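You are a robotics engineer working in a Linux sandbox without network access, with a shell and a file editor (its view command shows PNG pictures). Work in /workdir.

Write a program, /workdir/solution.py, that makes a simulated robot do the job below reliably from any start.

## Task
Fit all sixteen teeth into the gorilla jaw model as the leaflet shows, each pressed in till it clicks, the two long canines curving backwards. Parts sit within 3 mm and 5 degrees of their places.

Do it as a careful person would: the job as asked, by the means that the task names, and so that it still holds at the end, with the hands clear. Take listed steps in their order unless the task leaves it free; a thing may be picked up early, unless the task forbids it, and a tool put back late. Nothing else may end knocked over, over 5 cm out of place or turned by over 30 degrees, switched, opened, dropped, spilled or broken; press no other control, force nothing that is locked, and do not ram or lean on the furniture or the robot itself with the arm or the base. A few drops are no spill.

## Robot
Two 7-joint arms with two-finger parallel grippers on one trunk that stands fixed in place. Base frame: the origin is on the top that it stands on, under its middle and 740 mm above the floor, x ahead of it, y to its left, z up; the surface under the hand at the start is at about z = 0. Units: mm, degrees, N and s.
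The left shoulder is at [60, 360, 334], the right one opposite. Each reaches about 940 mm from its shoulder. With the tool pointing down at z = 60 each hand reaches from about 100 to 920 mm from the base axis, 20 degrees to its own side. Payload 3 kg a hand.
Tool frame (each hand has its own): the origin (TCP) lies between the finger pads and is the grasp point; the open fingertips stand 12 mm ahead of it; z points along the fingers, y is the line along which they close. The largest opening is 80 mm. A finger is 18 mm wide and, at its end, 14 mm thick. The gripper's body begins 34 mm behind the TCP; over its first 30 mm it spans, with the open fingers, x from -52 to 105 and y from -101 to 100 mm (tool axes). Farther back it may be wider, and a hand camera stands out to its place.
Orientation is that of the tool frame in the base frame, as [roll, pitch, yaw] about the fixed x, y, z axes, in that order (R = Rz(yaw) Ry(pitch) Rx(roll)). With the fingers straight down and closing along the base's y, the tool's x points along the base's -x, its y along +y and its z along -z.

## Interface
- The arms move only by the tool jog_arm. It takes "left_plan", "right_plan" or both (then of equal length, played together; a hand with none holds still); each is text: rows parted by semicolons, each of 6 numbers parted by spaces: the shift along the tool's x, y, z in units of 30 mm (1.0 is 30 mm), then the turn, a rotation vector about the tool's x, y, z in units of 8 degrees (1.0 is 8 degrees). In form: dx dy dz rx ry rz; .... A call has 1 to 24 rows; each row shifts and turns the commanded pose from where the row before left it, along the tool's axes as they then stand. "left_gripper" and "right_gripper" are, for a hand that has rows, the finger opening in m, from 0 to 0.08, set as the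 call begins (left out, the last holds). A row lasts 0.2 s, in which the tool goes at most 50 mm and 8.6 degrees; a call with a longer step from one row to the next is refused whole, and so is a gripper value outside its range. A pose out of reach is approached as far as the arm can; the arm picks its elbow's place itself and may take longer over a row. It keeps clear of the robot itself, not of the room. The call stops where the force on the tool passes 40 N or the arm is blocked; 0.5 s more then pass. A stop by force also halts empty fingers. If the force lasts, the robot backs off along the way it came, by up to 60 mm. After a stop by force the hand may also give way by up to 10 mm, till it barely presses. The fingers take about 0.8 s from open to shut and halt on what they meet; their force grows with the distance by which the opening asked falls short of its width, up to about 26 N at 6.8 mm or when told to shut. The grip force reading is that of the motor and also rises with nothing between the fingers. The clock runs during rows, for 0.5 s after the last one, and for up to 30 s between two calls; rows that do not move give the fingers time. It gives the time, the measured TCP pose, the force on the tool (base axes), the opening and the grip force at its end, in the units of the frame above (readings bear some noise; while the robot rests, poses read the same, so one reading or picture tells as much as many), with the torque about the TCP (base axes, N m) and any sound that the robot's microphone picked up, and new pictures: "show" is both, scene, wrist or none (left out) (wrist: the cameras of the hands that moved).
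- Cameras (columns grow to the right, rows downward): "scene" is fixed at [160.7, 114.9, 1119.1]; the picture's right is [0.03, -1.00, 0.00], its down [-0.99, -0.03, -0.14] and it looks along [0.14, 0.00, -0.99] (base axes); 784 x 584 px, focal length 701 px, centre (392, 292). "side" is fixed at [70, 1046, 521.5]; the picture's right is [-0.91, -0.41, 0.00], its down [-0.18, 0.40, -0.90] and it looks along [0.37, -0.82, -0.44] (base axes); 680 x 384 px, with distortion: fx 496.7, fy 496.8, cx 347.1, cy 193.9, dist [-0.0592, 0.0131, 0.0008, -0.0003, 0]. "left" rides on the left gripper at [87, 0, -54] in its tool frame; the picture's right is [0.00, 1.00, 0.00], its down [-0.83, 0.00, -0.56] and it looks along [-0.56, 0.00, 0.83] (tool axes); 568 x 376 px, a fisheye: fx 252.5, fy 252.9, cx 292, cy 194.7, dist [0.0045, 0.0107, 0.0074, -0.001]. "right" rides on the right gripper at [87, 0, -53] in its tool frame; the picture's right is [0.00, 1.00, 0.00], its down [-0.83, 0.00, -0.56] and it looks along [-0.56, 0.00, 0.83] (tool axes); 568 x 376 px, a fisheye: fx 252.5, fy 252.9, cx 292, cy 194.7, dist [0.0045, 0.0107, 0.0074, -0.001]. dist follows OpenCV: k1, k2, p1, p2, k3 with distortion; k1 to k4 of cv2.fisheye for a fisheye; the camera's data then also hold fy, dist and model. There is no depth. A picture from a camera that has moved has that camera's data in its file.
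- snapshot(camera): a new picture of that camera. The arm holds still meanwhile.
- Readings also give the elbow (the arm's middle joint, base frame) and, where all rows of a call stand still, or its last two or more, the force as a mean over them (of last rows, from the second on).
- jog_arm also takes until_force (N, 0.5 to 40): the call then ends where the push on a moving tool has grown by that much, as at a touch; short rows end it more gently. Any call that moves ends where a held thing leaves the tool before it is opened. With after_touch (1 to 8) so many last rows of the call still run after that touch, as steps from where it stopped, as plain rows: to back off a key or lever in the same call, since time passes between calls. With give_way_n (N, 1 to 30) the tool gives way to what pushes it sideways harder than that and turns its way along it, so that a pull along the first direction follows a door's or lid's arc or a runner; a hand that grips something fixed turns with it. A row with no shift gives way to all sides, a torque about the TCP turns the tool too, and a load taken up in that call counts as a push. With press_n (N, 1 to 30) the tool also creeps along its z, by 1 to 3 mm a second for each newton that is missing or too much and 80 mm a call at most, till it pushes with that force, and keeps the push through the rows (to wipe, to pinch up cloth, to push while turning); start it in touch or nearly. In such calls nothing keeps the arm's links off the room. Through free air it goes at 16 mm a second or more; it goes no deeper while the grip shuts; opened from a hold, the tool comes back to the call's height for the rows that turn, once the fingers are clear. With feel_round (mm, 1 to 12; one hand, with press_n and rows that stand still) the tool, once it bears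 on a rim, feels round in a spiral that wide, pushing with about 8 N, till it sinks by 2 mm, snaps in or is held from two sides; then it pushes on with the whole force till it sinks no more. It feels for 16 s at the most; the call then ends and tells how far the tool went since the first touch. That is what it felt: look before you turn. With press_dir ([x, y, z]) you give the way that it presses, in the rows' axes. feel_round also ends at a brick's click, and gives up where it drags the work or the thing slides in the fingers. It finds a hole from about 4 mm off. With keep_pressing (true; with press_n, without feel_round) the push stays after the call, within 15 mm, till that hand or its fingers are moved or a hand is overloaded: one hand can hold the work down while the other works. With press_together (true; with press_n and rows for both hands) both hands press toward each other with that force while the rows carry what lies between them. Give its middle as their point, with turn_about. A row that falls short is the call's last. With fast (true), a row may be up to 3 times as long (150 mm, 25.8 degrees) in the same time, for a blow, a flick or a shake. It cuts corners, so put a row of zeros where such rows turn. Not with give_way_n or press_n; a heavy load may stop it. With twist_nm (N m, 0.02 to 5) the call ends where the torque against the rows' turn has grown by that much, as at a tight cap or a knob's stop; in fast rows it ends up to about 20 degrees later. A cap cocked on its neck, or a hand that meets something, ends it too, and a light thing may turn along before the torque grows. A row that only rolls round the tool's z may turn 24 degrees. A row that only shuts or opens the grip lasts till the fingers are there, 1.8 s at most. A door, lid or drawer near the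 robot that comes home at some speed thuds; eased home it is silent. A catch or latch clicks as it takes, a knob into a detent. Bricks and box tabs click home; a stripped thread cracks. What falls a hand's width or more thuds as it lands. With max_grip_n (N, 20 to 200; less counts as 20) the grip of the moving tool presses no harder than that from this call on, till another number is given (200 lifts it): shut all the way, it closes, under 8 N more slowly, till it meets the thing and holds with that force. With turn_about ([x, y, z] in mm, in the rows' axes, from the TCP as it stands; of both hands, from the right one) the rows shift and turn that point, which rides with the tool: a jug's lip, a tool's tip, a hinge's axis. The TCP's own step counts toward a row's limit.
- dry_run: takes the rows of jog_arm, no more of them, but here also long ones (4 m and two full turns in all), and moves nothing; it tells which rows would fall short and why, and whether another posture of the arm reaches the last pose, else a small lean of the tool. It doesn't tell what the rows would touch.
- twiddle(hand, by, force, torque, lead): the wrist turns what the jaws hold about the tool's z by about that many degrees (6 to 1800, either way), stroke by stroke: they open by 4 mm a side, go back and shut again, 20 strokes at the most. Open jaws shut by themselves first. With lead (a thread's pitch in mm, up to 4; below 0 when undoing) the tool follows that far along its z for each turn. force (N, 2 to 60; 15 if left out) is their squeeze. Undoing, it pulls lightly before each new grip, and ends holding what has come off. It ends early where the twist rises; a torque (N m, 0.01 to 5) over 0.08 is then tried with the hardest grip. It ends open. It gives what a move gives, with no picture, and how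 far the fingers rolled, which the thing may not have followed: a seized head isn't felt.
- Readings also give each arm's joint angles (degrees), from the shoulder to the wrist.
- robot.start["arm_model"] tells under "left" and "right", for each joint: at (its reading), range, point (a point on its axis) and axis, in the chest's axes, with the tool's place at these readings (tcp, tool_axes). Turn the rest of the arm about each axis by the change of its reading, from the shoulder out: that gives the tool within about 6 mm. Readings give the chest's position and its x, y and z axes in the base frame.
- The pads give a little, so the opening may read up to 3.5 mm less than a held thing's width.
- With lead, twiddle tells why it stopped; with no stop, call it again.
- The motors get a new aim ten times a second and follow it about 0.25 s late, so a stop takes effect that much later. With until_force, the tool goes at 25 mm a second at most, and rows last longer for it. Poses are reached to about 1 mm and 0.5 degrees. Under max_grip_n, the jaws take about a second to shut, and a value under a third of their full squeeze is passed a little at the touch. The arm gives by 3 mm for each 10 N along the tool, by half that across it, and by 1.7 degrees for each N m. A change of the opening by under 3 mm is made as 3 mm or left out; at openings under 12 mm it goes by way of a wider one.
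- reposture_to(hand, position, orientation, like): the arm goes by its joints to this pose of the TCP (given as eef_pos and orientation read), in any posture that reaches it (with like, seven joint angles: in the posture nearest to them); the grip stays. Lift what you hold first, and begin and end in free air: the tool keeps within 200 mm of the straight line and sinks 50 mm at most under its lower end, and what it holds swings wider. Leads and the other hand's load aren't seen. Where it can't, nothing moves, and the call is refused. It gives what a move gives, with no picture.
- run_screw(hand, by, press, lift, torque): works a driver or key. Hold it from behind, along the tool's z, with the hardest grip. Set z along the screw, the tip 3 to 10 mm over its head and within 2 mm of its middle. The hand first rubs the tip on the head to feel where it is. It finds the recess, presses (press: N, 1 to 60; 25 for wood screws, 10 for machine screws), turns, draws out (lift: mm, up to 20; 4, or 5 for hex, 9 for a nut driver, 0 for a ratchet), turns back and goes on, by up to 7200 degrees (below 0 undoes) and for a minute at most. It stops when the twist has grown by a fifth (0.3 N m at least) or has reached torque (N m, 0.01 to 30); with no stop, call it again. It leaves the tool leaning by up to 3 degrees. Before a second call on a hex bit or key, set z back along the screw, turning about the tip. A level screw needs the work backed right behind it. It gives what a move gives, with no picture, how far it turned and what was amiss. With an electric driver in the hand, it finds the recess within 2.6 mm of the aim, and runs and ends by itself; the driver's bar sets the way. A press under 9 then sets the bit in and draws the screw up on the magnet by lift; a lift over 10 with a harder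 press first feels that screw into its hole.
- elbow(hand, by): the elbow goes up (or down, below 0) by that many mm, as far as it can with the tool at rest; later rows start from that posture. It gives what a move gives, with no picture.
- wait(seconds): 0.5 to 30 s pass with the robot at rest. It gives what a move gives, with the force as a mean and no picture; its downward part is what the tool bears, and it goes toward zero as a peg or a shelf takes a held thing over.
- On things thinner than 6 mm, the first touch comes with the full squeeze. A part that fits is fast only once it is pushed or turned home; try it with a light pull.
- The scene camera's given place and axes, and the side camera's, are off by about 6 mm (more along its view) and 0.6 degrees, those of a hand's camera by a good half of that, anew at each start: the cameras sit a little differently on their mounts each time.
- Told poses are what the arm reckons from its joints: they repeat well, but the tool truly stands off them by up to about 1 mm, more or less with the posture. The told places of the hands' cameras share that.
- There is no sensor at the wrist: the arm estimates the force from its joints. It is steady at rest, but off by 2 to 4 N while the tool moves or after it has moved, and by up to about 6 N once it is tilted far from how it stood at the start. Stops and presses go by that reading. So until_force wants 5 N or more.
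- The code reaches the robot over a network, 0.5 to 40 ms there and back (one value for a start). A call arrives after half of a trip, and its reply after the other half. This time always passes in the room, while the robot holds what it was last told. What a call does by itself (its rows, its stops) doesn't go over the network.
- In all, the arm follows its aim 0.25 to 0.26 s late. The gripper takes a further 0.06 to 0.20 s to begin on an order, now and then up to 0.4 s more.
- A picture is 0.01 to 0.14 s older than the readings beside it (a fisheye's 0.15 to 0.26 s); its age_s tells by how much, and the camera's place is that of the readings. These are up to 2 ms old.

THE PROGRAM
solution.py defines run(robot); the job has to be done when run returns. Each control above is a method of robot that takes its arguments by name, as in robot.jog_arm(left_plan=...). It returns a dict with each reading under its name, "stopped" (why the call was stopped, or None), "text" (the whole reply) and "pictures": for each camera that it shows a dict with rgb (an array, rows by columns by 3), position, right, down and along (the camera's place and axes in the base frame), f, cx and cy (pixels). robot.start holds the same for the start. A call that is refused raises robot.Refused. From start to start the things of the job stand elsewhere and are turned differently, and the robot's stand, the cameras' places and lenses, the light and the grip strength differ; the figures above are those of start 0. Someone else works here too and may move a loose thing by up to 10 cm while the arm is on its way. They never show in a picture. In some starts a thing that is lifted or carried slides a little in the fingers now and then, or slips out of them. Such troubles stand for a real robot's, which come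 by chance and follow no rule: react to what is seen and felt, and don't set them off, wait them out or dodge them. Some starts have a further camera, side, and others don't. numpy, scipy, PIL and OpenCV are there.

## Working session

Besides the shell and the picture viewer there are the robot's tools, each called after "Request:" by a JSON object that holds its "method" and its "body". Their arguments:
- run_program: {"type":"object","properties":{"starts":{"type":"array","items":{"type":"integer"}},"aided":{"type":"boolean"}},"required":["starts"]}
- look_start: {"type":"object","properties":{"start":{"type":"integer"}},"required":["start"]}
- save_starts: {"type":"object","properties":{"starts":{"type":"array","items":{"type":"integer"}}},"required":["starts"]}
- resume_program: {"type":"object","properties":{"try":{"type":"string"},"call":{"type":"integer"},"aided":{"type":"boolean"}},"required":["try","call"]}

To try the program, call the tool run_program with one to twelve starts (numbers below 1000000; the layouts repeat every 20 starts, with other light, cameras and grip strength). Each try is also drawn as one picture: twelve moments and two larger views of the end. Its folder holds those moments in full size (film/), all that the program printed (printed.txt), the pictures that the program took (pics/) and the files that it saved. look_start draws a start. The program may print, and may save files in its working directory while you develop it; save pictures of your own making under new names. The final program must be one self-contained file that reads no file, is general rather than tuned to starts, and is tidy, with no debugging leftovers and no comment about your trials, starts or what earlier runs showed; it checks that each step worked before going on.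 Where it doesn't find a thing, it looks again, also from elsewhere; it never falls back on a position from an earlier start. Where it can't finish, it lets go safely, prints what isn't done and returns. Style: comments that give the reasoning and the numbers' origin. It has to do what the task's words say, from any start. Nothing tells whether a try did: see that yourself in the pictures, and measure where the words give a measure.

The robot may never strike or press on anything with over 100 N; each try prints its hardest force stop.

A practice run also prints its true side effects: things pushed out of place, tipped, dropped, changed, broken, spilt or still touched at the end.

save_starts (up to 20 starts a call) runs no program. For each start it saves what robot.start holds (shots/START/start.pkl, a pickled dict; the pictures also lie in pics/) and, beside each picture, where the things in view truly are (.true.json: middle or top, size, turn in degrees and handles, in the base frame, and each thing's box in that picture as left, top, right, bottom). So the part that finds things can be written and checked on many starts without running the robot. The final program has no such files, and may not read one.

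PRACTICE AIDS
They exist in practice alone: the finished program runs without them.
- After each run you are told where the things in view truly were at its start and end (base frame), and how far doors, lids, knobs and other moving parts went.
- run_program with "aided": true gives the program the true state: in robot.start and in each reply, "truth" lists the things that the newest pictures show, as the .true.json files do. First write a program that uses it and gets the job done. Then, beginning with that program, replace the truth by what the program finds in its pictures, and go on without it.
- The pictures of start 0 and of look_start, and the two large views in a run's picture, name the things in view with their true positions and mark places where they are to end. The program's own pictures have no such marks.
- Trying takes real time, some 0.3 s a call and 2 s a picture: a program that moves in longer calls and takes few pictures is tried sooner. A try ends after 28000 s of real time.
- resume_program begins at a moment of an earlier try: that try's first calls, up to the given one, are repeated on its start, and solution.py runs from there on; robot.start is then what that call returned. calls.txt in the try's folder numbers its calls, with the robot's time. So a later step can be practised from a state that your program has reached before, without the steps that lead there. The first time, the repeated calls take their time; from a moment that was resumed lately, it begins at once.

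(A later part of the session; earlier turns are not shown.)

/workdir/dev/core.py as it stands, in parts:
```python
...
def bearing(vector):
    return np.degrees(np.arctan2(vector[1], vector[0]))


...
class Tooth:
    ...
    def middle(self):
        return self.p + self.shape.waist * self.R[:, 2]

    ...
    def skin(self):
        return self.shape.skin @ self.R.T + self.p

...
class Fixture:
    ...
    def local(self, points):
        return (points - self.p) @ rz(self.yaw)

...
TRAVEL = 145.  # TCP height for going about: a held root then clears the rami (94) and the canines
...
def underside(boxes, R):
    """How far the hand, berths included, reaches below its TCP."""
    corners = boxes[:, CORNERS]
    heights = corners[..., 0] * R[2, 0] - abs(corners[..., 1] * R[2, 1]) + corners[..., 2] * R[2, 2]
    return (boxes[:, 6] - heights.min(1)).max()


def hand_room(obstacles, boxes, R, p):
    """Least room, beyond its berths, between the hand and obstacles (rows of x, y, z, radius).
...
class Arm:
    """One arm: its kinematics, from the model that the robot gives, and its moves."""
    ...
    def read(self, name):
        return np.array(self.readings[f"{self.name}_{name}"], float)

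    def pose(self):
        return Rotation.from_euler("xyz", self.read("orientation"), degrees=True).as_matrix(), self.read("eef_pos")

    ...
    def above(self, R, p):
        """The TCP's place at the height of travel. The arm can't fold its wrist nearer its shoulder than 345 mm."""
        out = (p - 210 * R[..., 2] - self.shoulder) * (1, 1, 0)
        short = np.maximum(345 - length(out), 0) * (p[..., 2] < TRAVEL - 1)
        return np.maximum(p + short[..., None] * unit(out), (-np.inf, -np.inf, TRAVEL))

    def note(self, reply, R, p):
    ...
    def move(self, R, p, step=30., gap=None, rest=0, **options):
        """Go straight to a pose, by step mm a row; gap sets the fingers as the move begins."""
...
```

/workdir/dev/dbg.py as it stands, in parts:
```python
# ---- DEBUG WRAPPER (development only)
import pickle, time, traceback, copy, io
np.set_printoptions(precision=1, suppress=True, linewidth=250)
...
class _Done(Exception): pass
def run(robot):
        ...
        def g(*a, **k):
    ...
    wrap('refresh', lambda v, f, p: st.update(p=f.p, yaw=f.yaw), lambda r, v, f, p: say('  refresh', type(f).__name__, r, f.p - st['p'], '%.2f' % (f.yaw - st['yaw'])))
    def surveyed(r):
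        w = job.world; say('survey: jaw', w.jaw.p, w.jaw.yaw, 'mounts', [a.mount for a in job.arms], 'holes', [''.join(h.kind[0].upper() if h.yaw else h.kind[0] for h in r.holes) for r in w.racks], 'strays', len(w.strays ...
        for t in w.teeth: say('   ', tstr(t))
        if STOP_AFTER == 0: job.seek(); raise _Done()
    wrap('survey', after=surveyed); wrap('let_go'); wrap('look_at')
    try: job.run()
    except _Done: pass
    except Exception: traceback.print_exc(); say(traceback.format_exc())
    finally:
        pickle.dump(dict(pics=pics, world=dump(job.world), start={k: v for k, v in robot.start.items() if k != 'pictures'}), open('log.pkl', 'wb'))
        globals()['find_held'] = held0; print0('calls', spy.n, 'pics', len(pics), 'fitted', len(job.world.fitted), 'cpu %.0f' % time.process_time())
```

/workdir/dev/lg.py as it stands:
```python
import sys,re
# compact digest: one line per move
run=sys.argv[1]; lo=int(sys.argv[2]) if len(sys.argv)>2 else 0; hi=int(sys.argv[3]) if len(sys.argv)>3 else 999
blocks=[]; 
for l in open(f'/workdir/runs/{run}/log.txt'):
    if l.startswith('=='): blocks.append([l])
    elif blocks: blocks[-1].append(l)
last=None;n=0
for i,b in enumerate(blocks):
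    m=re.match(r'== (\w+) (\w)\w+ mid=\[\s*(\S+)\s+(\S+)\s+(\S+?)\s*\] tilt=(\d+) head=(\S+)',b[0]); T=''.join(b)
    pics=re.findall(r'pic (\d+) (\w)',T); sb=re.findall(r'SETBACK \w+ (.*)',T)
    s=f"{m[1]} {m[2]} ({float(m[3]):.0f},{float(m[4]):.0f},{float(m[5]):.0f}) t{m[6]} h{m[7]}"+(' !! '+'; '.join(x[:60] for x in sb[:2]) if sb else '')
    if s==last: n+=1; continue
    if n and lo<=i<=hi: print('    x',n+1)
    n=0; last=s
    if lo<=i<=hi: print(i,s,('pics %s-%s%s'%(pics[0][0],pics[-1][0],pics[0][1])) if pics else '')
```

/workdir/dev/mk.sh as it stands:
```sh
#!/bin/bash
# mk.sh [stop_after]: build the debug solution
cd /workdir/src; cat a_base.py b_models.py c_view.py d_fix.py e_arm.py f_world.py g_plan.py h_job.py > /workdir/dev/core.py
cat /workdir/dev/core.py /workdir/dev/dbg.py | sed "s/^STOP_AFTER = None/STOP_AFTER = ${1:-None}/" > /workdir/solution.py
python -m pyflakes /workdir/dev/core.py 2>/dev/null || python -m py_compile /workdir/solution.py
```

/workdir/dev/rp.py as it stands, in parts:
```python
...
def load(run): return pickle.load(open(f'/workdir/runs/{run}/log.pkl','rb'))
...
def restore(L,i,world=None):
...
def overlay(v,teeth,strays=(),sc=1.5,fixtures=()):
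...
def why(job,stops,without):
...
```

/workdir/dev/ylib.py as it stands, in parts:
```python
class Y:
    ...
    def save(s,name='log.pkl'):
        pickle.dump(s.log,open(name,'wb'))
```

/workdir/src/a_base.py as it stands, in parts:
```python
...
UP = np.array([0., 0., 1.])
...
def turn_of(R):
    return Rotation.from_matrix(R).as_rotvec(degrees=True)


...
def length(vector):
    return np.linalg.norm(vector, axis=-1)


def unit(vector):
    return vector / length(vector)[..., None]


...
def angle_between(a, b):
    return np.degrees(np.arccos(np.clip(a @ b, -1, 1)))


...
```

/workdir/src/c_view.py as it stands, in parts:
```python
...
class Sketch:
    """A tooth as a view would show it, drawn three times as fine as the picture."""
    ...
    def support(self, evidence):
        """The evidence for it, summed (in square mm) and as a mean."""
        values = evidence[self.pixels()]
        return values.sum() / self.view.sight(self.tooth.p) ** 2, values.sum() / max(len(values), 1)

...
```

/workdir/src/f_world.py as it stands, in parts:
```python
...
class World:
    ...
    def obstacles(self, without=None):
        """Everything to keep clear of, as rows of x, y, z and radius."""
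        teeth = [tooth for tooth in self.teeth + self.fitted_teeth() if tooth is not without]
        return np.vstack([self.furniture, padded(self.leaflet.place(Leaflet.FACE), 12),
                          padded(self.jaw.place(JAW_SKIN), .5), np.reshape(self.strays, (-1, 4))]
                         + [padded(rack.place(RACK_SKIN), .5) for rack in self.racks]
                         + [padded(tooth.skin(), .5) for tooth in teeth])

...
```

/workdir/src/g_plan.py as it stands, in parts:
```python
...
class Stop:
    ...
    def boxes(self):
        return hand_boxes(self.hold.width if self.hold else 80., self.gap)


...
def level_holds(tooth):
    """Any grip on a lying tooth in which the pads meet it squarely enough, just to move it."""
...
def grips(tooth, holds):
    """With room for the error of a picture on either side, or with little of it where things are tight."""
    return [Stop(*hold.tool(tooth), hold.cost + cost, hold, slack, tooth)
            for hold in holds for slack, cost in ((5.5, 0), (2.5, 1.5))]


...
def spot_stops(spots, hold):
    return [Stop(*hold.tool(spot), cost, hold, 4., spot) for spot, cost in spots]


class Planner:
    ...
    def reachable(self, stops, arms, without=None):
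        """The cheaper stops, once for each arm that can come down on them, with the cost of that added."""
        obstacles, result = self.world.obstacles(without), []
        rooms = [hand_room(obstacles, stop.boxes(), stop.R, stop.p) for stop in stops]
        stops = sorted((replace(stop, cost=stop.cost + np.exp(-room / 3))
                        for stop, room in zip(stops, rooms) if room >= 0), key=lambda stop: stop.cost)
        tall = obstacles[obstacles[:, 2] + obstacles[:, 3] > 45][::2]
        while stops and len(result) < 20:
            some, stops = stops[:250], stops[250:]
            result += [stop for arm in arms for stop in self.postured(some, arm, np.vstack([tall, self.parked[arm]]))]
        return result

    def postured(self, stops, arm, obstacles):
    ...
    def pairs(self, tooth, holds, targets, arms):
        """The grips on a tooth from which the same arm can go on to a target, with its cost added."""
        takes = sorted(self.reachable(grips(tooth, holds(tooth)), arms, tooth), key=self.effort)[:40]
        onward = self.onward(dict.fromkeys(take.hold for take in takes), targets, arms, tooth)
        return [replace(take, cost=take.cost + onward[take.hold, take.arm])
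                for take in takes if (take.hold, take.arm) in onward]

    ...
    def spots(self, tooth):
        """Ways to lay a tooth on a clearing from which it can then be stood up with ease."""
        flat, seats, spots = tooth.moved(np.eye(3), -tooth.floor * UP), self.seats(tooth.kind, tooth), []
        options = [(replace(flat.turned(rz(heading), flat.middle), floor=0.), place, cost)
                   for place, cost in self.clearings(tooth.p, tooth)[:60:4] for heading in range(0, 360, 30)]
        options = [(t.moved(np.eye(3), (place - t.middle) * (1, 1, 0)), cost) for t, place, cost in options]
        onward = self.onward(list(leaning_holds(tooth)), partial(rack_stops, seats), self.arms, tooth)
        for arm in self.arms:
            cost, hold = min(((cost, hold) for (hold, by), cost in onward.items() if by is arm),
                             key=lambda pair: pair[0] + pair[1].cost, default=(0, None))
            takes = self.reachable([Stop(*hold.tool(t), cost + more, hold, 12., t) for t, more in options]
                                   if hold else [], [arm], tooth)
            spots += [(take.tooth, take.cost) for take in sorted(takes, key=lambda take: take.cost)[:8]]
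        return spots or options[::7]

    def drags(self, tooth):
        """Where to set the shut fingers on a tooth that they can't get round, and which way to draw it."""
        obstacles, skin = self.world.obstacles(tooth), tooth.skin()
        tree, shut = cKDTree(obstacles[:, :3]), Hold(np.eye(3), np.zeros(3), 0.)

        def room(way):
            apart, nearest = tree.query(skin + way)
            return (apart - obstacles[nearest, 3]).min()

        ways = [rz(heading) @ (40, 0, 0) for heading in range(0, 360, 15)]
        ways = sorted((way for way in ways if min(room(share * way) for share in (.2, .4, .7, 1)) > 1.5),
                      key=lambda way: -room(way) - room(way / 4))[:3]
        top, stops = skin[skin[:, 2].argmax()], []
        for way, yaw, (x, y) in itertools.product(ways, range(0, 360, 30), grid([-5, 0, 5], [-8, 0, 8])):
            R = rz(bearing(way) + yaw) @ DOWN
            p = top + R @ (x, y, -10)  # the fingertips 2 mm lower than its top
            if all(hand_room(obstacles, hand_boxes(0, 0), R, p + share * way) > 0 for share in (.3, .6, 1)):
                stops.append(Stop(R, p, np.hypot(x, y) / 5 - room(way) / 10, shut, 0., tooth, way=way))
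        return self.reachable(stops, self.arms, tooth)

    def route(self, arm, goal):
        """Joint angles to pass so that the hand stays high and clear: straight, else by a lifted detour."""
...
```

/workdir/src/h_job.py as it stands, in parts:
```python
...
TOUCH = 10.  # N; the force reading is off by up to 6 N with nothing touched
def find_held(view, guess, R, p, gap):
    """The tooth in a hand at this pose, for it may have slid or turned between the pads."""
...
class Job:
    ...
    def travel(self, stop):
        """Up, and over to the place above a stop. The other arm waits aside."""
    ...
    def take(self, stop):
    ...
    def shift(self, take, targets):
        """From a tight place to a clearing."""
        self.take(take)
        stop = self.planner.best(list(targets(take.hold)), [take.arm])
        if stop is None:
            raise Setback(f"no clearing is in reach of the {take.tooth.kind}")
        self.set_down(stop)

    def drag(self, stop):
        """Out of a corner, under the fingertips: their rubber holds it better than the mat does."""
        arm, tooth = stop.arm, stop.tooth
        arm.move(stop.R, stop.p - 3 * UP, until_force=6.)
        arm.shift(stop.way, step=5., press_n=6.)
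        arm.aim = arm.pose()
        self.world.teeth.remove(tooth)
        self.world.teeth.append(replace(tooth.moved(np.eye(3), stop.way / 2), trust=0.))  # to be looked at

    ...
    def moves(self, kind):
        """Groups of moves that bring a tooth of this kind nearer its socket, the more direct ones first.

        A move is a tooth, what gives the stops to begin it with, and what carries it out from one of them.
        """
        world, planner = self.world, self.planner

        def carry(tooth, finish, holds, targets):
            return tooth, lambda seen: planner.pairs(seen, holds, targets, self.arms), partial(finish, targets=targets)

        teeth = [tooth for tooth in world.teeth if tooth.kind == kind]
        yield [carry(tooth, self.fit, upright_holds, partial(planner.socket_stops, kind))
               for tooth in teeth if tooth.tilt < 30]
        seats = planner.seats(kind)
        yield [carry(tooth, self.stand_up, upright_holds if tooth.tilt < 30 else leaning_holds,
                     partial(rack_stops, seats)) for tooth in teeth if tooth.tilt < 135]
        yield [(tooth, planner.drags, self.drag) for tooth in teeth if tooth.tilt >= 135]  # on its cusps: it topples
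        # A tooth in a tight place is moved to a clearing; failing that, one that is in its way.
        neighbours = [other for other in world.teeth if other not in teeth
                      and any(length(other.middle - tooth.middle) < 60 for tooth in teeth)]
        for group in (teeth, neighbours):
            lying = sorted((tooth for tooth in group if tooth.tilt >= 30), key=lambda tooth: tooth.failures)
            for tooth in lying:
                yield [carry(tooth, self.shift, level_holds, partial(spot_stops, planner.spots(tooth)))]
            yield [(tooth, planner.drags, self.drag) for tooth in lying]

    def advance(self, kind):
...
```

Request:
{"method": "run_program", "body": {"starts": [0,1,2,3], "aided": true}}

```text
start 0: the program ran to its end; ended at 105 s after 73 calls; force stops 0; side effects: jaw molar6 is still touched; picture: runs/012_start0/film.png
truly, at the start (base frame, mm): gorilla jaw model middle [263.0, 138.0, 47.0], turned 99.0 degrees; molar tooth middle [323.0, 343.0, 11.0], turned 59.0 degrees; incisor tooth middle [472.0, 367.0, 7.0], turned 156.0 degrees; canine tooth middle [468.0, 590.0, 11.0], turned 41.0 degrees; premolar tooth middle [476.0, 393.0, 10.0], turned 3.0 degrees; molar tooth middle [302.0, 430.0, 12.0], turned 6.0 degrees; incisor tooth middle [530.0, 376.0, 9.0], turned 90.0 degrees; molar tooth middle [339.0, 498.0, 12.0], turned -173.0 degrees; premolar tooth middle [511.0, 264.0, 10.0], turned 136.0 degrees; molar tooth middle [335.0, -188.0, 11.0], turned -134.0 degrees; premolar tooth middle [277.0, -150.0, 10.0], turned 123.0 degrees; incisor tooth middle [319.0, -27.0, 7.0], turned 150.0 degrees; molar tooth middle [524.0, -125.0, 11.0], turned -16.0 degrees; premolar tooth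 middle [515.0, -202.0, 10.0], turned -57.0 degrees; canine tooth middle [455.0, 91.0, 11.0], turned 175.0 degrees; molar tooth middle [533.0, 44.0, 11.0], turned 162.0 degrees
truly, at the end (base frame, mm): gorilla jaw model middle [263.0, 138.0, 47.0], turned 99.0 degrees; molar tooth middle [323.0, 343.0, 11.0], turned 59.0 degrees; incisor tooth middle [472.0, 367.0, 7.0], turned 156.0 degrees; canine tooth middle [468.0, 590.0, 11.0], turned 41.0 degrees; premolar tooth middle [476.0, 393.0, 10.0], turned 3.0 degrees; molar tooth middle [302.0, 430.0, 12.0], turned 6.0 degrees; incisor tooth middle [530.0, 376.0, 9.0], turned 90.0 degrees; molar tooth middle [437.0, -143.0, 71.0], turned 5.0 degrees; premolar tooth middle [511.0, 264.0, 10.0], turned 136.0 degrees; molar tooth middle [335.0, -188.0, 11.0], turned -134.0 degrees; premolar tooth middle [277.0, -150.0, 10.0], turned 123.0 degrees; incisor tooth middle [319.0, -27.0, 7.0], turned 150.0 degrees; molar tooth middle [524.0, -125.0, 11.0], turned -16.0 degrees; premolar tooth middle [515.0, -202.0, 10.0], turned -57.0 degrees; canine tooth middle [455.0, 91.0, 11.0], turned 175.0 degrees; molar tooth middle [533.0, 44.0, 11.0], turned 162.0 degrees
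Traceback (most recent call last):
  File "solution.py", line 1911, in run
    try: job.run()
         ~~~~~~~^^
  File "solution.py", line 1818, in run
    self.fit_all(kind)
    ~~~~~~~~~~~~^^^^^^
  File "solution.py", line 1792, in fit_all
    if not self.advance(kind):
           ~~~~~~~~~~~~^^^^^^
  File "solution.py", line 1880, in g
    try: r = f(*a, **k)
             ~^^^^^^^^^
  File "solution.py", line 1777, in advance
    move(self.approach(stop, plan))
    ~~~~^^^^^^^^^^^^^^^^^^^^^^^^^^^
  File "solution.py", line 1681, in stand_up
    stop = self.bring(take, targets)
  File "solution.py", line 1880, in g
    try: r = f(*a, **k)
             ~^^^^^^^^^
  File "solution.py", line 1641, in bring
    held = find_held(view, arm.load.hold.tooth(kind, R, p), R, p, arm.read("finger_gap"))
  File "solution.py", line 1900, in held
    pics[-1]['held'] = (g.kind, g.R, g.p); t = held0(view, g, R, p, gap)
                                               ~~~~~^^^^^^^^^^^^^^^^^^^^
  File "solution.py", line 1413, in find_held
    side, view = np.array([[[-60, gap / 2 - 2, -40], [60, 60, 60]]]), copy(view)
                                                                      ~~~~^^^^^^
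TypeError: 'module' object is not callable. Did you mean: 'copy.copy(...)'?
calls 73 pics 19 fitted 0 cpu 10

start 1: the program ran to its end; ended at 98 s after 68 calls; force stops 0; side effects: jaw molar14 is still touched; picture: runs/012_start1/film.png
truly, at the start (base frame, mm): gorilla jaw model middle [294.0, -56.0, 47.0], turned -103.0 degrees; molar tooth middle [308.0, 107.0, 12.0], turned -118.0 degrees; incisor tooth middle [471.0, -181.0, 9.0], turned 32.0 degrees; canine tooth middle [509.0, -9.0, 11.0], turned 118.0 degrees; premolar tooth middle [418.0, 337.0, 10.0], turned -105.0 degrees; molar tooth middle [484.0, 168.0, 12.0], turned -45.0 degrees; incisor tooth middle [325.0, 352.0, 9.0], turned -7.0 degrees; molar tooth middle [298.0, 314.0, 12.0], turned 100.0 degrees; premolar tooth middle [486.0, 39.0, 10.0], turned 160.0 degrees; molar tooth middle [442.0, -448.0, 11.0], turned 61.0 degrees; premolar tooth middle [479.0, -307.0, 10.0], turned -89.0 degrees; incisor tooth middle [533.0, -300.0, 7.0], turned 4.0 degrees; molar tooth middle [298.0, -257.0, 11.0], turned 64.0 degrees; premolar tooth middle [331.0, -378.0, 10.0], turned -80.0 degrees; canine tooth middle [558.0, -464.0, 11.0], turned -142.0 degrees; molar tooth middle [342.0, -451.0, 11.0], turned -161.0 degrees
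truly, at the end (base frame, mm): gorilla jaw model middle [294.0, -56.0, 47.0], turned -103.0 degrees; molar tooth middle [308.0, 107.0, 12.0], turned -118.0 degrees; incisor tooth middle [471.0, -181.0, 9.0], turned 32.0 degrees; canine tooth middle [509.0, -9.0, 11.0], turned 118.0 degrees; premolar tooth middle [418.0, 337.0, 10.0], turned -105.0 degrees; molar tooth middle [484.0, 168.0, 12.0], turned -45.0 degrees; incisor tooth middle [325.0, 352.0, 9.0], turned -7.0 degrees; molar tooth middle [298.0, 314.0, 12.0], turned 100.0 degrees; premolar tooth middle [486.0, 39.0, 10.0], turned 160.0 degrees; molar tooth middle [368.0, 122.0, 69.0], turned -3.0 degrees; premolar tooth middle [479.0, -307.0, 10.0], turned -89.0 degrees; incisor tooth middle [533.0, -300.0, 7.0], turned 4.0 degrees; molar tooth middle [298.0, -257.0, 11.0], turned 64.0 degrees; premolar tooth middle [331.0, -378.0, 10.0], turned -80.0 degrees; canine tooth middle [558.0, -464.0, 11.0], turned -142.0 degrees; molar tooth middle [342.0, -451.0, 11.0], turned -161.0 degrees
Traceback (most recent call last):
  File "solution.py", line 1911, in run
    try: job.run()
         ~~~~~~~^^
  File "solution.py", line 1818, in run
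    self.fit_all(kind)
    ~~~~~~~~~~~~^^^^^^
  File "solution.py", line 1792, in fit_all
    if not self.advance(kind):
           ~~~~~~~~~~~~^^^^^^
  File "solution.py", line 1880, in g
    try: r = f(*a, **k)
             ~^^^^^^^^^
  File "solution.py", line 1777, in advance
    move(self.approach(stop, plan))
    ~~~~^^^^^^^^^^^^^^^^^^^^^^^^^^^
  File "solution.py", line 1681, in stand_up
    stop = self.bring(take, targets)
  File "solution.py", line 1880, in g
    try: r = f(*a, **k)
             ~^^^^^^^^^
  File "solution.py", line 1641, in bring
    held = find_held(view, arm.load.hold.tooth(kind, R, p), R, p, arm.read("finger_gap"))
  File "solution.py", line 1900, in held
    pics[-1]['held'] = (g.kind, g.R, g.p); t = held0(view, g, R, p, gap)
                                               ~~~~~^^^^^^^^^^^^^^^^^^^^
  File "solution.py", line 1413, in find_held
    side, view = np.array([[[-60, gap / 2 - 2, -40], [60, 60, 60]]]), copy(view)
                                                                      ~~~~^^^^^^
TypeError: 'module' object is not callable. Did you mean: 'copy.copy(...)'?
calls 68 pics 19 fitted 0 cpu 11

start 2: the program ran to its end; ended at 102 s after 70 calls; force stops 0; side effects: jaw molar7 is still touched; picture: runs/012_start2/film.png
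truly, at the start (base frame, mm): gorilla jaw model middle [423.0, -10.0, 47.0], turned -90.0 degrees; molar tooth middle [474.0, 247.0, 11.0], turned 92.0 degrees; incisor tooth middle [321.0, 139.0, 9.0], turned -105.0 degrees; canine tooth middle [483.0, 437.0, 11.0], turned 171.0 degrees; premolar tooth middle [295.0, 266.0, 10.0], turned 76.0 degrees; molar tooth middle [494.0, 308.0, 12.0], turned -122.0 degrees; incisor tooth middle [467.0, 180.0, 7.0], turned 129.0 degrees; molar tooth middle [440.0, 136.0, 13.0], turned 109.0 degrees; premolar tooth middle [290.0, 127.0, 10.0], turned 64.0 degrees; molar tooth middle [291.0, -272.0, 11.0], turned -5.0 degrees; premolar tooth middle [310.0, -178.0, 10.0], turned -121.0 degrees; incisor tooth middle [329.0, -363.0, 7.0], turned 17.0 degrees; molar tooth middle [520.0, -305.0, 11.0], turned 98.0 degrees; premolar tooth middle [436.0, -405.0, 10.0], turned 162.0 degrees; canine tooth middle [532.0, -197.0, 11.0], turned -111.0 degrees; molar tooth middle [497.0, -269.0, 11.0], turned -101.0 degrees
truly, at the end (base frame, mm): gorilla jaw model middle [423.0, -10.0, 47.0], turned -90.0 degrees; molar tooth middle [474.0, 247.0, 11.0], turned 92.0 degrees; incisor tooth middle [321.0, 139.0, 9.0], turned -105.0 degrees; canine tooth middle [483.0, 437.0, 11.0], turned 171.0 degrees; premolar tooth middle [295.0, 266.0, 10.0], turned 76.0 degrees; molar tooth middle [494.0, 308.0, 12.0], turned -122.0 degrees; incisor tooth middle [467.0, 180.0, 7.0], turned 129.0 degrees; molar tooth middle [440.0, 136.0, 13.0], turned 109.0 degrees; premolar tooth middle [290.0, 127.0, 10.0], turned 64.0 degrees; molar tooth middle [291.0, -272.0, 11.0], turned -5.0 degrees; premolar tooth middle [310.0, -178.0, 10.0], turned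 -121.0 degrees; incisor tooth middle [329.0, -363.0, 7.0], turned 17.0 degrees; molar tooth middle [371.0, 177.0, 71.0], turned -2.0 degrees; canine tooth middle [532.0, -197.0, 11.0], turned -111.0 degrees; molar tooth middle [497.0, -269.0, 11.0], turned -101.0 degrees; tooth block middle [398.0, 252.0, 14.0], turned 0.0 degrees
Traceback (most recent call last):
  File "solution.py", line 1911, in run
    try: job.run()
         ~~~~~~~^^
  File "solution.py", line 1818, in run
    self.fit_all(kind)
    ~~~~~~~~~~~~^^^^^^
  File "solution.py", line 1792, in fit_all
    if not self.advance(kind):
           ~~~~~~~~~~~~^^^^^^
  File "solution.py", line 1880, in g
    try: r = f(*a, **k)
             ~^^^^^^^^^
  File "solution.py", line 1777, in advance
    move(self.approach(stop, plan))
    ~~~~^^^^^^^^^^^^^^^^^^^^^^^^^^^
  File "solution.py", line 1681, in stand_up
    stop = self.bring(take, targets)
  File "solution.py", line 1880, in g
    try: r = f(*a, **k)
             ~^^^^^^^^^
  File "solution.py", line 1641, in bring
    held = find_held(view, arm.load.hold.tooth(kind, R, p), R, p, arm.read("finger_gap"))
  File "solution.py", line 1900, in held
    pics[-1]['held'] = (g.kind, g.R, g.p); t = held0(view, g, R, p, gap)
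                                               ~~~~~^^^^^^^^^^^^^^^^^^^^
  File "solution.py", line 1413, in find_held
    side, view = np.array([[[-60, gap / 2 - 2, -40], [60, 60, 60]]]), copy(view)
                                                                      ~~~~^^^^^^
TypeError: 'module' object is not callable. Did you mean: 'copy.copy(...)'?
calls 70 pics 19 fitted 0 cpu 11

start 3: the program ran to its end; ended at 103 s after 70 calls; force stops 0; side effects: jaw molar7 is still touched; picture: runs/012_start3/film.png
truly, at the start (base frame, mm): gorilla jaw model middle [379.0, 145.0, 47.0], turned -82.0 degrees; molar tooth middle [310.0, 297.0, 11.0], turned -34.0 degrees; incisor tooth middle [457.0, 533.0, 7.0], turned -95.0 degrees; canine tooth middle [344.0, 437.0, 11.0], turned 120.0 degrees; premolar tooth middle [482.0, 348.0, 10.0], turned -171.0 degrees; molar tooth middle [518.0, 401.0, 12.0], turned 10.0 degrees; incisor tooth middle [323.0, 383.0, 7.0], turned -75.0 degrees; molar tooth middle [486.0, 428.0, 12.0], turned -88.0 degrees; premolar tooth middle [435.0, 520.0, 10.0], turned 30.0 degrees; molar tooth middle [381.0, -253.0, 11.0], turned -152.0 degrees; premolar tooth middle [528.0, 0.0, 10.0], turned 74.0 degrees; incisor tooth middle [478.0, -198.0, 7.0], turned 106.0 degrees; molar tooth middle [477.0, -32.0, 11.0], turned -171.0 degrees; premolar tooth middle [328.0, -275.0, 10.0], turned 96.0 degrees; canine tooth middle [304.0, -166.0, 11.0], turned -50.0 degrees; molar tooth middle [490.0, -96.0, 11.0], turned -82.0 degrees
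truly, at the end (base frame, mm): gorilla jaw model middle [379.0, 145.0, 47.0], turned -82.0 degrees; molar tooth middle [310.0, 297.0, 11.0], turned -34.0 degrees; incisor tooth middle [457.0, 533.0, 7.0], turned -95.0 degrees; canine tooth middle [344.0, 437.0, 11.0], turned 120.0 degrees; premolar tooth middle [482.0, 348.0, 10.0], turned -171.0 degrees; molar tooth middle [518.0, 401.0, 12.0], turned 10.0 degrees; incisor tooth middle [323.0, 383.0, 7.0], turned -75.0 degrees; molar tooth middle [486.0, 428.0, 12.0], turned -88.0 degrees; premolar tooth middle [435.0, 520.0, 10.0], turned 30.0 degrees; molar tooth middle [381.0, -253.0, 11.0], turned -152.0 degrees; premolar tooth middle [528.0, 0.0, 10.0], turned 74.0 degrees; incisor tooth middle [478.0, -198.0, 7.0], turned 106.0 degrees; molar tooth middle [377.0, -47.0, 70.0], turned 4.0 degrees; premolar tooth middle [328.0, -275.0, 10.0], turned 96.0 degrees; canine tooth middle [304.0, -166.0, 11.0], turned -50.0 degrees; molar tooth middle [490.0, -96.0, 11.0], turned -82.0 degrees
Traceback (most recent call last):
  File "solution.py", line 1911, in run
    try: job.run()
         ~~~~~~~^^
  File "solution.py", line 1818, in run
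    self.fit_all(kind)
    ~~~~~~~~~~~~^^^^^^
  File "solution.py", line 1792, in fit_all
    if not self.advance(kind):
           ~~~~~~~~~~~~^^^^^^
  File "solution.py", line 1880, in g
    try: r = f(*a, **k)
             ~^^^^^^^^^
  File "solution.py", line 1777, in advance
    move(self.approach(stop, plan))
    ~~~~^^^^^^^^^^^^^^^^^^^^^^^^^^^
  File "solution.py", line 1681, in stand_up
    stop = self.bring(take, targets)
  File "solution.py", line 1880, in g
    try: r = f(*a, **k)
             ~^^^^^^^^^
  File "solution.py", line 1641, in bring
    held = find_held(view, arm.load.hold.tooth(kind, R, p), R, p, arm.read("finger_gap"))
  File "solution.py", line 1900, in held
    pics[-1]['held'] = (g.kind, g.R, g.p); t = held0(view, g, R, p, gap)
                                               ~~~~~^^^^^^^^^^^^^^^^^^^^
  File "solution.py", line 1413, in find_held
    side, view = np.array([[[-60, gap / 2 - 2, -40], [60, 60, 60]]]), copy(view)
                                                                      ~~~~^^^^^^
TypeError: 'module' object is not callable. Did you mean: 'copy.copy(...)'?
calls 70 pics 19 fitted 0 cpu 11
```

```bash
cd /workdir && sed -i 's/^import pickle, time, traceback, copy, io/import pickle, time, traceback/; s/except Exception: traceback.print_exc(); say(traceback.format_exc())/except Exception: print0(traceback.format_exc()[-300:]); say(traceback.format_exc())/' dev/dbg.py && dev/mk.sh && cat > dev/t3.py <<'E'
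exec(open('/workdir/dev/rp.py').read().split("if __name__")[0])
for s in range(4):
    L=load(f'012_start{s}'); i=len(L['pics'])-1; job,arm,v=restore(L,i); g=Tooth(*L['pics'][i]['held']); R,p=arm.pose()
    t=find_held(v,g,R,p,arm.read('finger_gap')); print((t.middle-g.middle)@R, turn_of(t.R@g.R.T)@R, Sketch(v,t).support(v.evidence)[1])
E
python dev/t3.py
```

```text
[-0.5  1.3 -0.7] [ 0.6 -0.3  0.9] 0.95470476
[0.2 1.9 0.4] [ 0.8 -0.4  0.3] 0.9935309
[ 0.   0.2 -0.1] [ 1.6  0.4 -0.6] 1.0164183
[-1.  -0.3 -1.2] [-0.  -1.  -0.8] 0.947251
```

Request:
{"method": "run_program", "body": {"starts": [0], "aided": true}}

```text
start 0: the program ran to its end; ended at 1766 s after 650 calls; force stops 0; side effects: none; picture: runs/013_start0/film.png
truly, at the start (base frame, mm): gorilla jaw model middle [263.0, 138.0, 47.0], turned 99.0 degrees; molar tooth middle [323.0, 343.0, 11.0], turned 59.0 degrees; incisor tooth middle [472.0, 367.0, 7.0], turned 156.0 degrees; canine tooth middle [468.0, 590.0, 11.0], turned 41.0 degrees; premolar tooth middle [476.0, 393.0, 10.0], turned 3.0 degrees; molar tooth middle [302.0, 430.0, 12.0], turned 6.0 degrees; incisor tooth middle [530.0, 376.0, 9.0], turned 90.0 degrees; molar tooth middle [339.0, 498.0, 12.0], turned -173.0 degrees; premolar tooth middle [511.0, 264.0, 10.0], turned 136.0 degrees; molar tooth middle [335.0, -188.0, 11.0], turned -134.0 degrees; premolar tooth middle [277.0, -150.0, 10.0], turned 123.0 degrees; incisor tooth middle [319.0, -27.0, 7.0], turned 150.0 degrees; molar tooth middle [524.0, -125.0, 11.0], turned -16.0 degrees; premolar tooth middle [515.0, -202.0, 10.0], turned -57.0 degrees; canine tooth middle [455.0, 91.0, 11.0], turned 175.0 degrees; molar tooth middle [533.0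, 44.0, 11.0], turned 162.0 degrees
truly, at the end (base frame, mm): gorilla jaw model middle [262.0, 138.0, 47.0], turned 99.0 degrees; molar tooth middle [323.0, 346.0, 11.0], turned 63.0 degrees; incisor tooth middle [472.0, 367.0, 7.0], turned 156.0 degrees; canine tooth middle [468.0, 590.0, 11.0], turned 41.0 degrees; premolar tooth middle [476.0, 393.0, 10.0], turned 3.0 degrees; molar tooth middle [279.0, 90.0, 52.0], turned 98.0 degrees; incisor tooth middle [530.0, 376.0, 9.0], turned 90.0 degrees; molar tooth middle [219.0, 81.0, 52.0], turned 99.0 degrees; premolar tooth middle [511.0, 264.0, 10.0], turned 136.0 degrees; molar tooth middle [233.0, 184.0, 52.0], turned 99.0 degrees; premolar tooth middle [277.0, -150.0, 10.0], turned 123.0 degrees; incisor tooth middle [319.0, -27.0, 7.0], turned 150.0 degrees; molar tooth middle [203.0, 180.0, 52.0], turned 99.0 degrees; premolar tooth middle [515.0, -202.0, 10.0], turned -57.0 degrees; canine tooth middle [455.0, 91.0, 11.0], turned 175.0 degrees; molar tooth middle [249.0, 86.0, 52.0], turned 99.0 degrees
Beginning anew: the right arm didn't get to its aim.
Beginning anew: the right arm didn't get to its aim.
Beginning anew: the right arm didn't get to its aim.
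Beginning anew: the right arm didn't get to its aim.
Beginning anew: the right arm didn't get to its aim.
Beginning anew: the right arm didn't get to its aim.
Trying again: the right arm didn't get to its aim.
Trying again: the right arm didn't get to its aim.
Trying again: the right arm didn't get to its aim.
Trying again: the right arm didn't get to its aim.
Trying again: the right arm didn't get to its aim.
Trying again: the right arm didn't get to its aim.
Not done: molar, premolar, premolar, premolar, premolar, incisor, incisor, incisor, incisor, canine, canine.
calls 648 pics 41 fitted 5 cpu 1071
```

```bash
cd /workdir && python dev/lg.py 013_start0 0 16 | cut -c1-170; grep -n -m1 -B12 "get to its aim" runs/013_start0/log.txt | cut -c1-260; tail -4 runs/013_start0/log.txt | cut -c1-400
```

```text
0 stand_up m (338,505,15) t70 h97 pics 17-18l
1 fit m (438,-143,34) t0 h0 pics 19-20r
2 stand_up m (518,-123,14) t66 h164 pics 21-22l
3 fit m (435,-142,34) t0 h0 pics 23-24r
4 stand_up m (538,42,14) t65 h-19 pics 25-26r
5 fit m (433,-144,34) t0 h0 pics 27-28r
6 shift m (338,-185,14) t64 h45 pics 29-29l
7 stand_up m (260,-270,14) t64 h45 pics 30-31l
8 fit m (434,-143,34) t0 h0 pics 32-33r
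9 shift m (303,423,15) t69 h-84 pics 34-35l
10 stand_up m (320,570,15) t69 h-24 pics 36-37l
11 fit m (435,-143,34) t0 h0 pics 38-39r
12 drag m (320,337,14) t74 h-114 !! the right arm didn't get to its aim; the right arm didn't get to its aim pics 40-40r
13 shift m (301,341,14) t75 h-113 !! the right arm didn't get to its aim 
14 drag m (301,341,14) t75 h-113 !! the right arm didn't get to its aim 
15 shift m (301,341,14) t75 h-113 !! the right arm didn't get to its aim 
16 drag m (301,341,14) t75 h-113 !! the right arm didn't get to its aim 
177-== drag molar mid=[320.  336.7  13.5] tilt=74 head=-114 floor=0.0 trust=1.63 fail=1 t=488 cpu=49
178-   [305] jog_arm right p=[279.4  90.9 143.9] F=[ 1.4 -0.1 -0.2] gap=32.5 heard=None stop=None
179-   [306] reposture_to right p=[314.8 226.9 151.2] F=[ 1.3 -0.7 -0.1] gap=32.5 heard=None stop=None
180-   [307] jog_arm right p=[319.3 256.2 151.2] F=[ 2.3  1.1 -1.5] gap=32.5 heard=None stop=None
181-   [308] jog_arm right p=[322.5 283.8 149. ] F=[3.4 1.1 0.7] gap=32.5 heard=None stop=None
182-   [309] jog_arm right p=[324.5 309.1 147.6] F=[0.4 0.3 0.4] gap=32.5 heard=None stop=None
183-   [310] jog_arm right p=[321.4 332.8 145. ] F=[ 1.8  1.7 -0.9] gap=32.5 heard=None stop=None
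184-   [311] jog_arm right p=[322.  332.4  86.9] F=[ 2.6  0.4 -0.8] gap=80.0 heard=None stop=None
185-   [312] pic 40 right
186-   [313] jog_arm right p=[316.  334.6  87. ] F=[ 1.2  0.9 -0.2] gap=0.0 heard=None stop=None
187-   [314] jog_arm right p=[316.2 335.6  39.4] F=[1.9 0.5 5.2] gap=0.0 heard=None stop=None
188-   [315] jog_arm right p=[277.3 344.6  30.2] F=[2.  0.9 0.6] gap=0.0 heard=None stop=None
189:!! SETBACK look_at the right arm didn't get to its aim
PRINT Trying again: the right arm didn't get to its aim.
PRINT Trying again: the right arm didn't get to its aim.
PRINT Trying again: the right arm didn't get to its aim.
PRINT Not done: molar, premolar, premolar, premolar, premolar, incisor, incisor, incisor, incisor, canine, canine.
```

```bash
cd /workdir && cat dev/core.py > solution.py && cat >> solution.py <<'E'

def run(robot):
    np.set_printoptions(precision=0, suppress=True, linewidth=200)
    rd = dict(robot.start)
    L, A = [Arm(robot, n, rd) for n in ("left", "right")]
    print(A.pose()[1], A.read('joint angles'), A.read('elbow'), bearing(A.pose()[0][:, 0]))
    for by in ((0, 0, 50), (0, 0, 65), (40, -30, 0), (0, 0, 50)):
        r = A.move(A.pose()[0], A.pose()[1] + by); A.aim = A.pose()
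        print(by, A.pose()[1], A.read('joint angles'), r['stopped'], r['text'][:160].split('time_s')[0])
E
```

```text
(no output)
```

Request:
{"method": "resume_program", "body": {"try": "013_start0", "call": 315}}

```text
start 0: the program ran to its end; ended at 515 s after 4 calls; force stops 0; side effects: none; picture: runs/014_start0/film.png
truly, at the start (base frame, mm): gorilla jaw model middle [263.0, 138.0, 47.0], turned 99.0 degrees; molar tooth middle [323.0, 343.0, 11.0], turned 59.0 degrees; incisor tooth middle [472.0, 367.0, 7.0], turned 156.0 degrees; canine tooth middle [468.0, 590.0, 11.0], turned 41.0 degrees; premolar tooth middle [476.0, 393.0, 10.0], turned 3.0 degrees; molar tooth middle [302.0, 430.0, 12.0], turned 6.0 degrees; incisor tooth middle [530.0, 376.0, 9.0], turned 90.0 degrees; molar tooth middle [339.0, 498.0, 12.0], turned -173.0 degrees; premolar tooth middle [511.0, 264.0, 10.0], turned 136.0 degrees; molar tooth middle [335.0, -188.0, 11.0], turned -134.0 degrees; premolar tooth middle [277.0, -150.0, 10.0], turned 123.0 degrees; incisor tooth middle [319.0, -27.0, 7.0], turned 150.0 degrees; molar tooth middle [524.0, -125.0, 11.0], turned -16.0 degrees; premolar tooth middle [515.0, -202.0, 10.0], turned -57.0 degrees; canine tooth middle [455.0, 91.0, 11.0], turned 175.0 degrees; molar tooth middle [533.0, 44.0, 11.0], turned 162.0 degrees
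truly, at the end (base frame, mm): gorilla jaw model middle [262.0, 138.0, 47.0], turned 99.0 degrees; molar tooth middle [324.0, 347.0, 11.0], turned 69.0 degrees; incisor tooth middle [472.0, 367.0, 7.0], turned 156.0 degrees; canine tooth middle [468.0, 590.0, 11.0], turned 41.0 degrees; premolar tooth middle [476.0, 393.0, 10.0], turned 3.0 degrees; molar tooth middle [279.0, 91.0, 54.0], turned 99.0 degrees; incisor tooth middle [530.0, 376.0, 9.0], turned 90.0 degrees; molar tooth middle [219.0, 81.0, 52.0], turned 99.0 degrees; premolar tooth middle [511.0, 264.0, 10.0], turned 136.0 degrees; molar tooth middle [233.0, 184.0, 54.0], turned 97.0 degrees; premolar tooth middle [277.0, -150.0, 10.0], turned 123.0 degrees; incisor tooth middle [319.0, -27.0, 7.0], turned 150.0 degrees; molar tooth middle [203.0, 180.0, 52.0], turned 99.0 degrees; premolar tooth middle [515.0, -202.0, 10.0], turned -57.0 degrees; canine tooth middle [455.0, 91.0, 11.0], turned 175.0 degrees; molar tooth middle [249.0, 86.0, 52.0], turned 99.0 degrees
[277. 345.  29.] [ 59.  60.  19.  74. -21.  50. -82.] [196. -78. 427.] -14.800000000000002
(0, 0, 50) [278. 345.  79.] [ 43.  63.  44.  74. -45.  60. -72.] None 
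(0, 0, 65) [278. 345. 122.] [ 30.  81.  79.  73. -78.  82. -64.] None 
(40, -30, 0) [317. 315. 122.] [ 23.  80.  78.  78. -77.  81. -66.] None 
(0, 0, 50) [317. 314. 172.] [ 23.  77.  82.  78. -76.  85. -66.] None
```

```bash
cd /workdir && cat > dev/t1.py <<'E'
exec(open('/workdir/dev/rp.py').read().split("if __name__")[0])
L=load('013_start0')
job,arm,v=restore(L,40); w,P=job.world,job.planner
t=min(w.teeth,key=lambda t:length(t.middle-(320,337,14)))
print(t.middle,t.tilt,t.R[2], w.racks[0].local(t.skin())[:,1].min())
hs=list(level_holds(t)); ob=w.obstacles(t)
from collections import defaultdict
d=defaultdict(list)
for s in grips(t,hs): d[(round((bearing(s.R[:,1])-bearing(t.R[:,2]))%180), round(angle_between(-s.R[:,2],UP)))].append(hand_room(ob,s.boxes(),s.R,s.p))
print({k:(len(x),round(max(x),1)) for k,x in sorted(d.items())})
print(why(job,grips(t,hs),t))
geo.save('v/o.png',overlay(v,w.teeth,[],2.2,w.fixtures)[200:700,300:1000])
E
python dev/t1.py | sed 's/np.float64//g'
```

```text
[320.  336.7  13.5] 73.95609863932972 [ 1.  -0.   0.3] 54.99439594905016
{(0, 0): (52, (6.2)), (0, 30): (24, (6.8)), (10, 0): (36, (11.2)), (10, 30): (26, (17.9)), (20, 0): (28, (5.0)), (20, 30): (20, (4.0)), (30, 0): (28, (-2.1)), (30, 30): (12, (-1.5)), (40, 0): (12, (-2.1)), (40, 30): (10, (-2.5)), (50, 0): (16, (-2.1)), (50, 30): (16, (-0.5)), (60, 0): (32, (-2.1)), (60, 30): (30, (-1.6)), (70, 0): (40, (-2.1)), (70, 30): (46, (-2.5)), (80, 0): (40, (-2.1)), (80, 30): (48, (-2.5)), (90, 0): (56, (-2.1)), (90, 30): (54, (-2.5)), (100, 0): (44, (-2.1)), (100, 30): (44, (-2.5)), (110, 0): (40, (-2.1)), (110, 30): (44, (-2.5)), (120, 0): (20, (-2.1)), (120, 30): (34, (-2.5)), (130, 0): (8, (-2.5)), (130, 30): (20, (-2.5)), (140, 0): (12, (-2.1)), (140, 30): (8, (-2.5)), (150, 0): (28, (-2.1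)), (150, 30): (12, (-2.5)), (160, 0): (40, (-2.1)), (160, 30): (22, (-0.2)), (170, 0): (40, (0.5)), (170, 30): (22, (3.9))}
n=1064 room=72 (max 17.9) | l: ik 60 high 59 strain 59 link 59 park 59 | r: ik 72 high 72 strain 72 link 72 park 52
```

View /workdir/v/o.png

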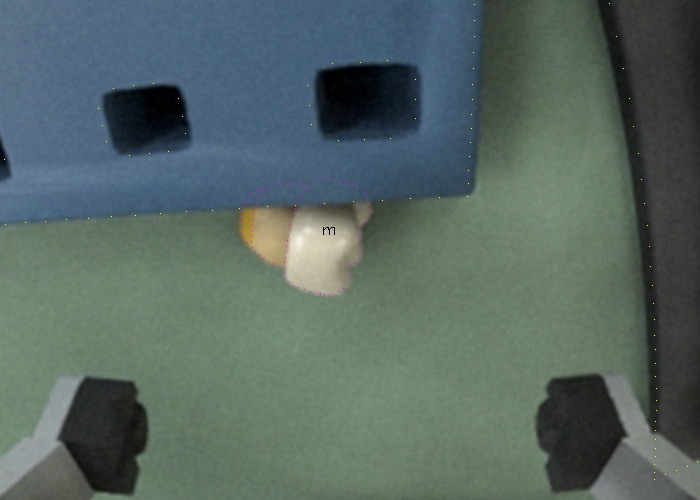

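```bash
cd /workdir && cat > dev/t1.py <<'E'
exec(open('/workdir/dev/rp.py').read().split("if __name__")[0])
L=load('013_start0')
job,arm,v=restore(L,40); w,P=job.world,job.planner
t=min(w.teeth,key=lambda t:length(t.middle-(320,337,14)))
t0=time.time(); sp=P.spots(t); print(time.time()-t0,[(s.middle[:2],round(bearing(s.R[:,2])),round(c,1)) for s,c in sp])
t0=time.time(); takes=sorted(P.reachable(grips(t,level_holds(t)),job.arms,t),key=P.effort)[:40]; print(time.time()-t0,[(s.arm.name[0],round(s.cost,1)) for s in takes][:10])
for s in takes[:3]: print(why(job,spot_stops(sp,s.hold),t), s.p, underside(s.boxes(),s.R))
print(len(P.pairs(t,level_holds,partial(spot_stops,sp),job.arms)))
E
python dev/t1.py | sed 's/np.float64//g; s/array//g'
```

```text
1.7347397804260254 [(([320., 570.]), 36, (4.7)), (([320., 570.]), 66, (4.8)), (([260., 510.]), 6, (4.8)), (([260., 540.]), 66, (4.8)), (([260., 540.]), 36, (4.9)), (([260., 570.]), 36, (4.9)), (([260., 510.]), 66, (4.9)), (([260., 540.]), 6, (4.9)), (([230., 330.]), 6, (4.2)), (([230., 390.]), -24, (4.2)), (([230., 330.]), -24, (4.3)), (([230., 390.]), -54, (4.9)), (([230., 330.]), -54, (5.1)), (([230., 450.]), -54, (6.0))]
1.005044937133789 [('r', (2.3)), ('r', (2.4)), ('r', (2.4)), ('r', (2.4)), ('r', (2.5)), ('r', (2.4)), ('r', (2.4)), ('r', (2.5)), ('r', (3.4)), ('r', (3.4))]
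n=14 room=11 (max 20.0) | l: ik 11 high 11 strain 11 link 11 park 11 | r: ik 2 high 2 strain 2 link 2 park 0 [321.3 341.8  20. ] 13.5
n=14 room=10 (max 20.0) | l: ik 10 high 10 strain 10 link 10 park 10 | r: ik 1 high 1 strain 1 link 1 park 0 [321.3 341.8  14. ] 13.5
n=14 room=10 (max 20.0) | l: ik 10 high 10 strain 10 link 10 park 10 | r: ik 1 high 1 strain 1 link 1 park 0 [320.3 341.3  20. ] 13.500000000000004
0
```

```bash
cd /workdir && cat > dev/ed.py <<'E'
def sub(path, old, new):
    path = '/workdir/src/' + path + '.py'
    s = open(path).read(); assert s.count(old) == 1, (path, old[:70], s.count(old)); open(path, 'w').write(s.replace(old, new))
E
python - <<'E'
import sys; sys.path.insert(0,'/workdir/dev')
from ed import sub
sub('e_arm','''        """The TCP's place at the height of travel. The arm can't fold its wrist nearer its shoulder than 345 mm."""
        out = (p - 210 * R[..., 2] - self.shoulder) * (1, 1, 0)
        short = np.maximum(345 - length(out), 0) * (p[..., 2] < TRAVEL - 1)
        return np.maximum(p + short[..., None] * unit(out), (-np.inf, -np.inf, TRAVEL))
''','''        """The TCP's place at the height of travel, where the wrist is level with the shoulders.

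        The arm can't fold it nearer its own than 345 mm, and keeps it 285 mm from the other.
        """
        for shoulder, least in ((self.shoulder, 345), (self.shoulder * (1, -1, 1), 285)):
            out = (p - 210 * R[..., 2] - shoulder) * (1, 1, 0)
            p = p + (np.maximum(least - length(out), 0) * (p[..., 2] < TRAVEL - 1))[..., None] * unit(out)
        return np.maximum(p, (-np.inf, -np.inf, TRAVEL))
''')
sub('g_plan','''        while stops and len(result) < 20:
            some, stops = stops[:250], stops[250:]
            result += [stop for arm in arms for stop in self.postured(some, arm, np.vstack([tall, self.parked[arm]]))]
        return result
''','''        for arm in arms:
            found = []
            for first in range(0, len(stops), 250):
                if len(found) < 20:
                    found += self.postured(stops[first:first + 250], arm, np.vstack([tall, self.parked[arm]]))
            result += found
        return result
''')
sub('g_plan','''        takes = sorted(self.reachable(grips(tooth, holds(tooth)), arms, tooth), key=self.effort)[:40]
''','''        takes = sorted(self.reachable(grips(tooth, holds(tooth)), arms, tooth), key=self.effort)
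        takes = [take for arm in arms for take in [take for take in takes if take.arm is arm][:20]]
''')
sub('g_plan','''        return spots or options[::7]
''','''        return spots + [(spot, cost + 12) for spot, cost in options[::7]]  # else anywhere, to plan on from there
''')
sub('g_plan','''        return self.reachable(stops, self.arms, tooth)

    def route''','''        starts = self.reachable(stops, self.arms, tooth)
        ends = self.reachable([replace(stop, p=stop.p + stop.way) for stop in stops], self.arms, tooth)
        return [stop for stop in starts if any(end.R is stop.R and end.arm is stop.arm for end in ends)]

    def route''')
sub('h_job','''        for group in (teeth, neighbours):
            lying = sorted((tooth for tooth in group if tooth.tilt >= 30), key=lambda tooth: tooth.failures)
            for tooth in lying:
                yield [carry(tooth, self.shift, level_holds, partial(spot_stops, planner.spots(tooth)))]
            yield [(tooth, planner.drags, self.drag) for tooth in lying]
''','''        lying = [tooth for group in (teeth, neighbours) for tooth in sorted(group, key=lambda tooth: tooth.failures)
                 if tooth.tilt >= 30]
        for tooth in lying:
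            yield [carry(tooth, self.shift, level_holds, partial(spot_stops, planner.spots(tooth)))]
        for tooth in lying:
            yield [(tooth, planner.drags, self.drag)]
''')
sub('h_job','''        arm.move(stop.R, stop.p - 3 * UP, until_force=6.)
        arm.shift(stop.way, step=5., press_n=6.)
''','''        arm.move(stop.R, stop.p - 3 * UP, until_force=TOUCH)
        arm.shift(stop.way, step=2., press_n=TOUCH)
''')
E
dev/mk.sh; python dev/t1.py | tail -1
```

```text
22
```

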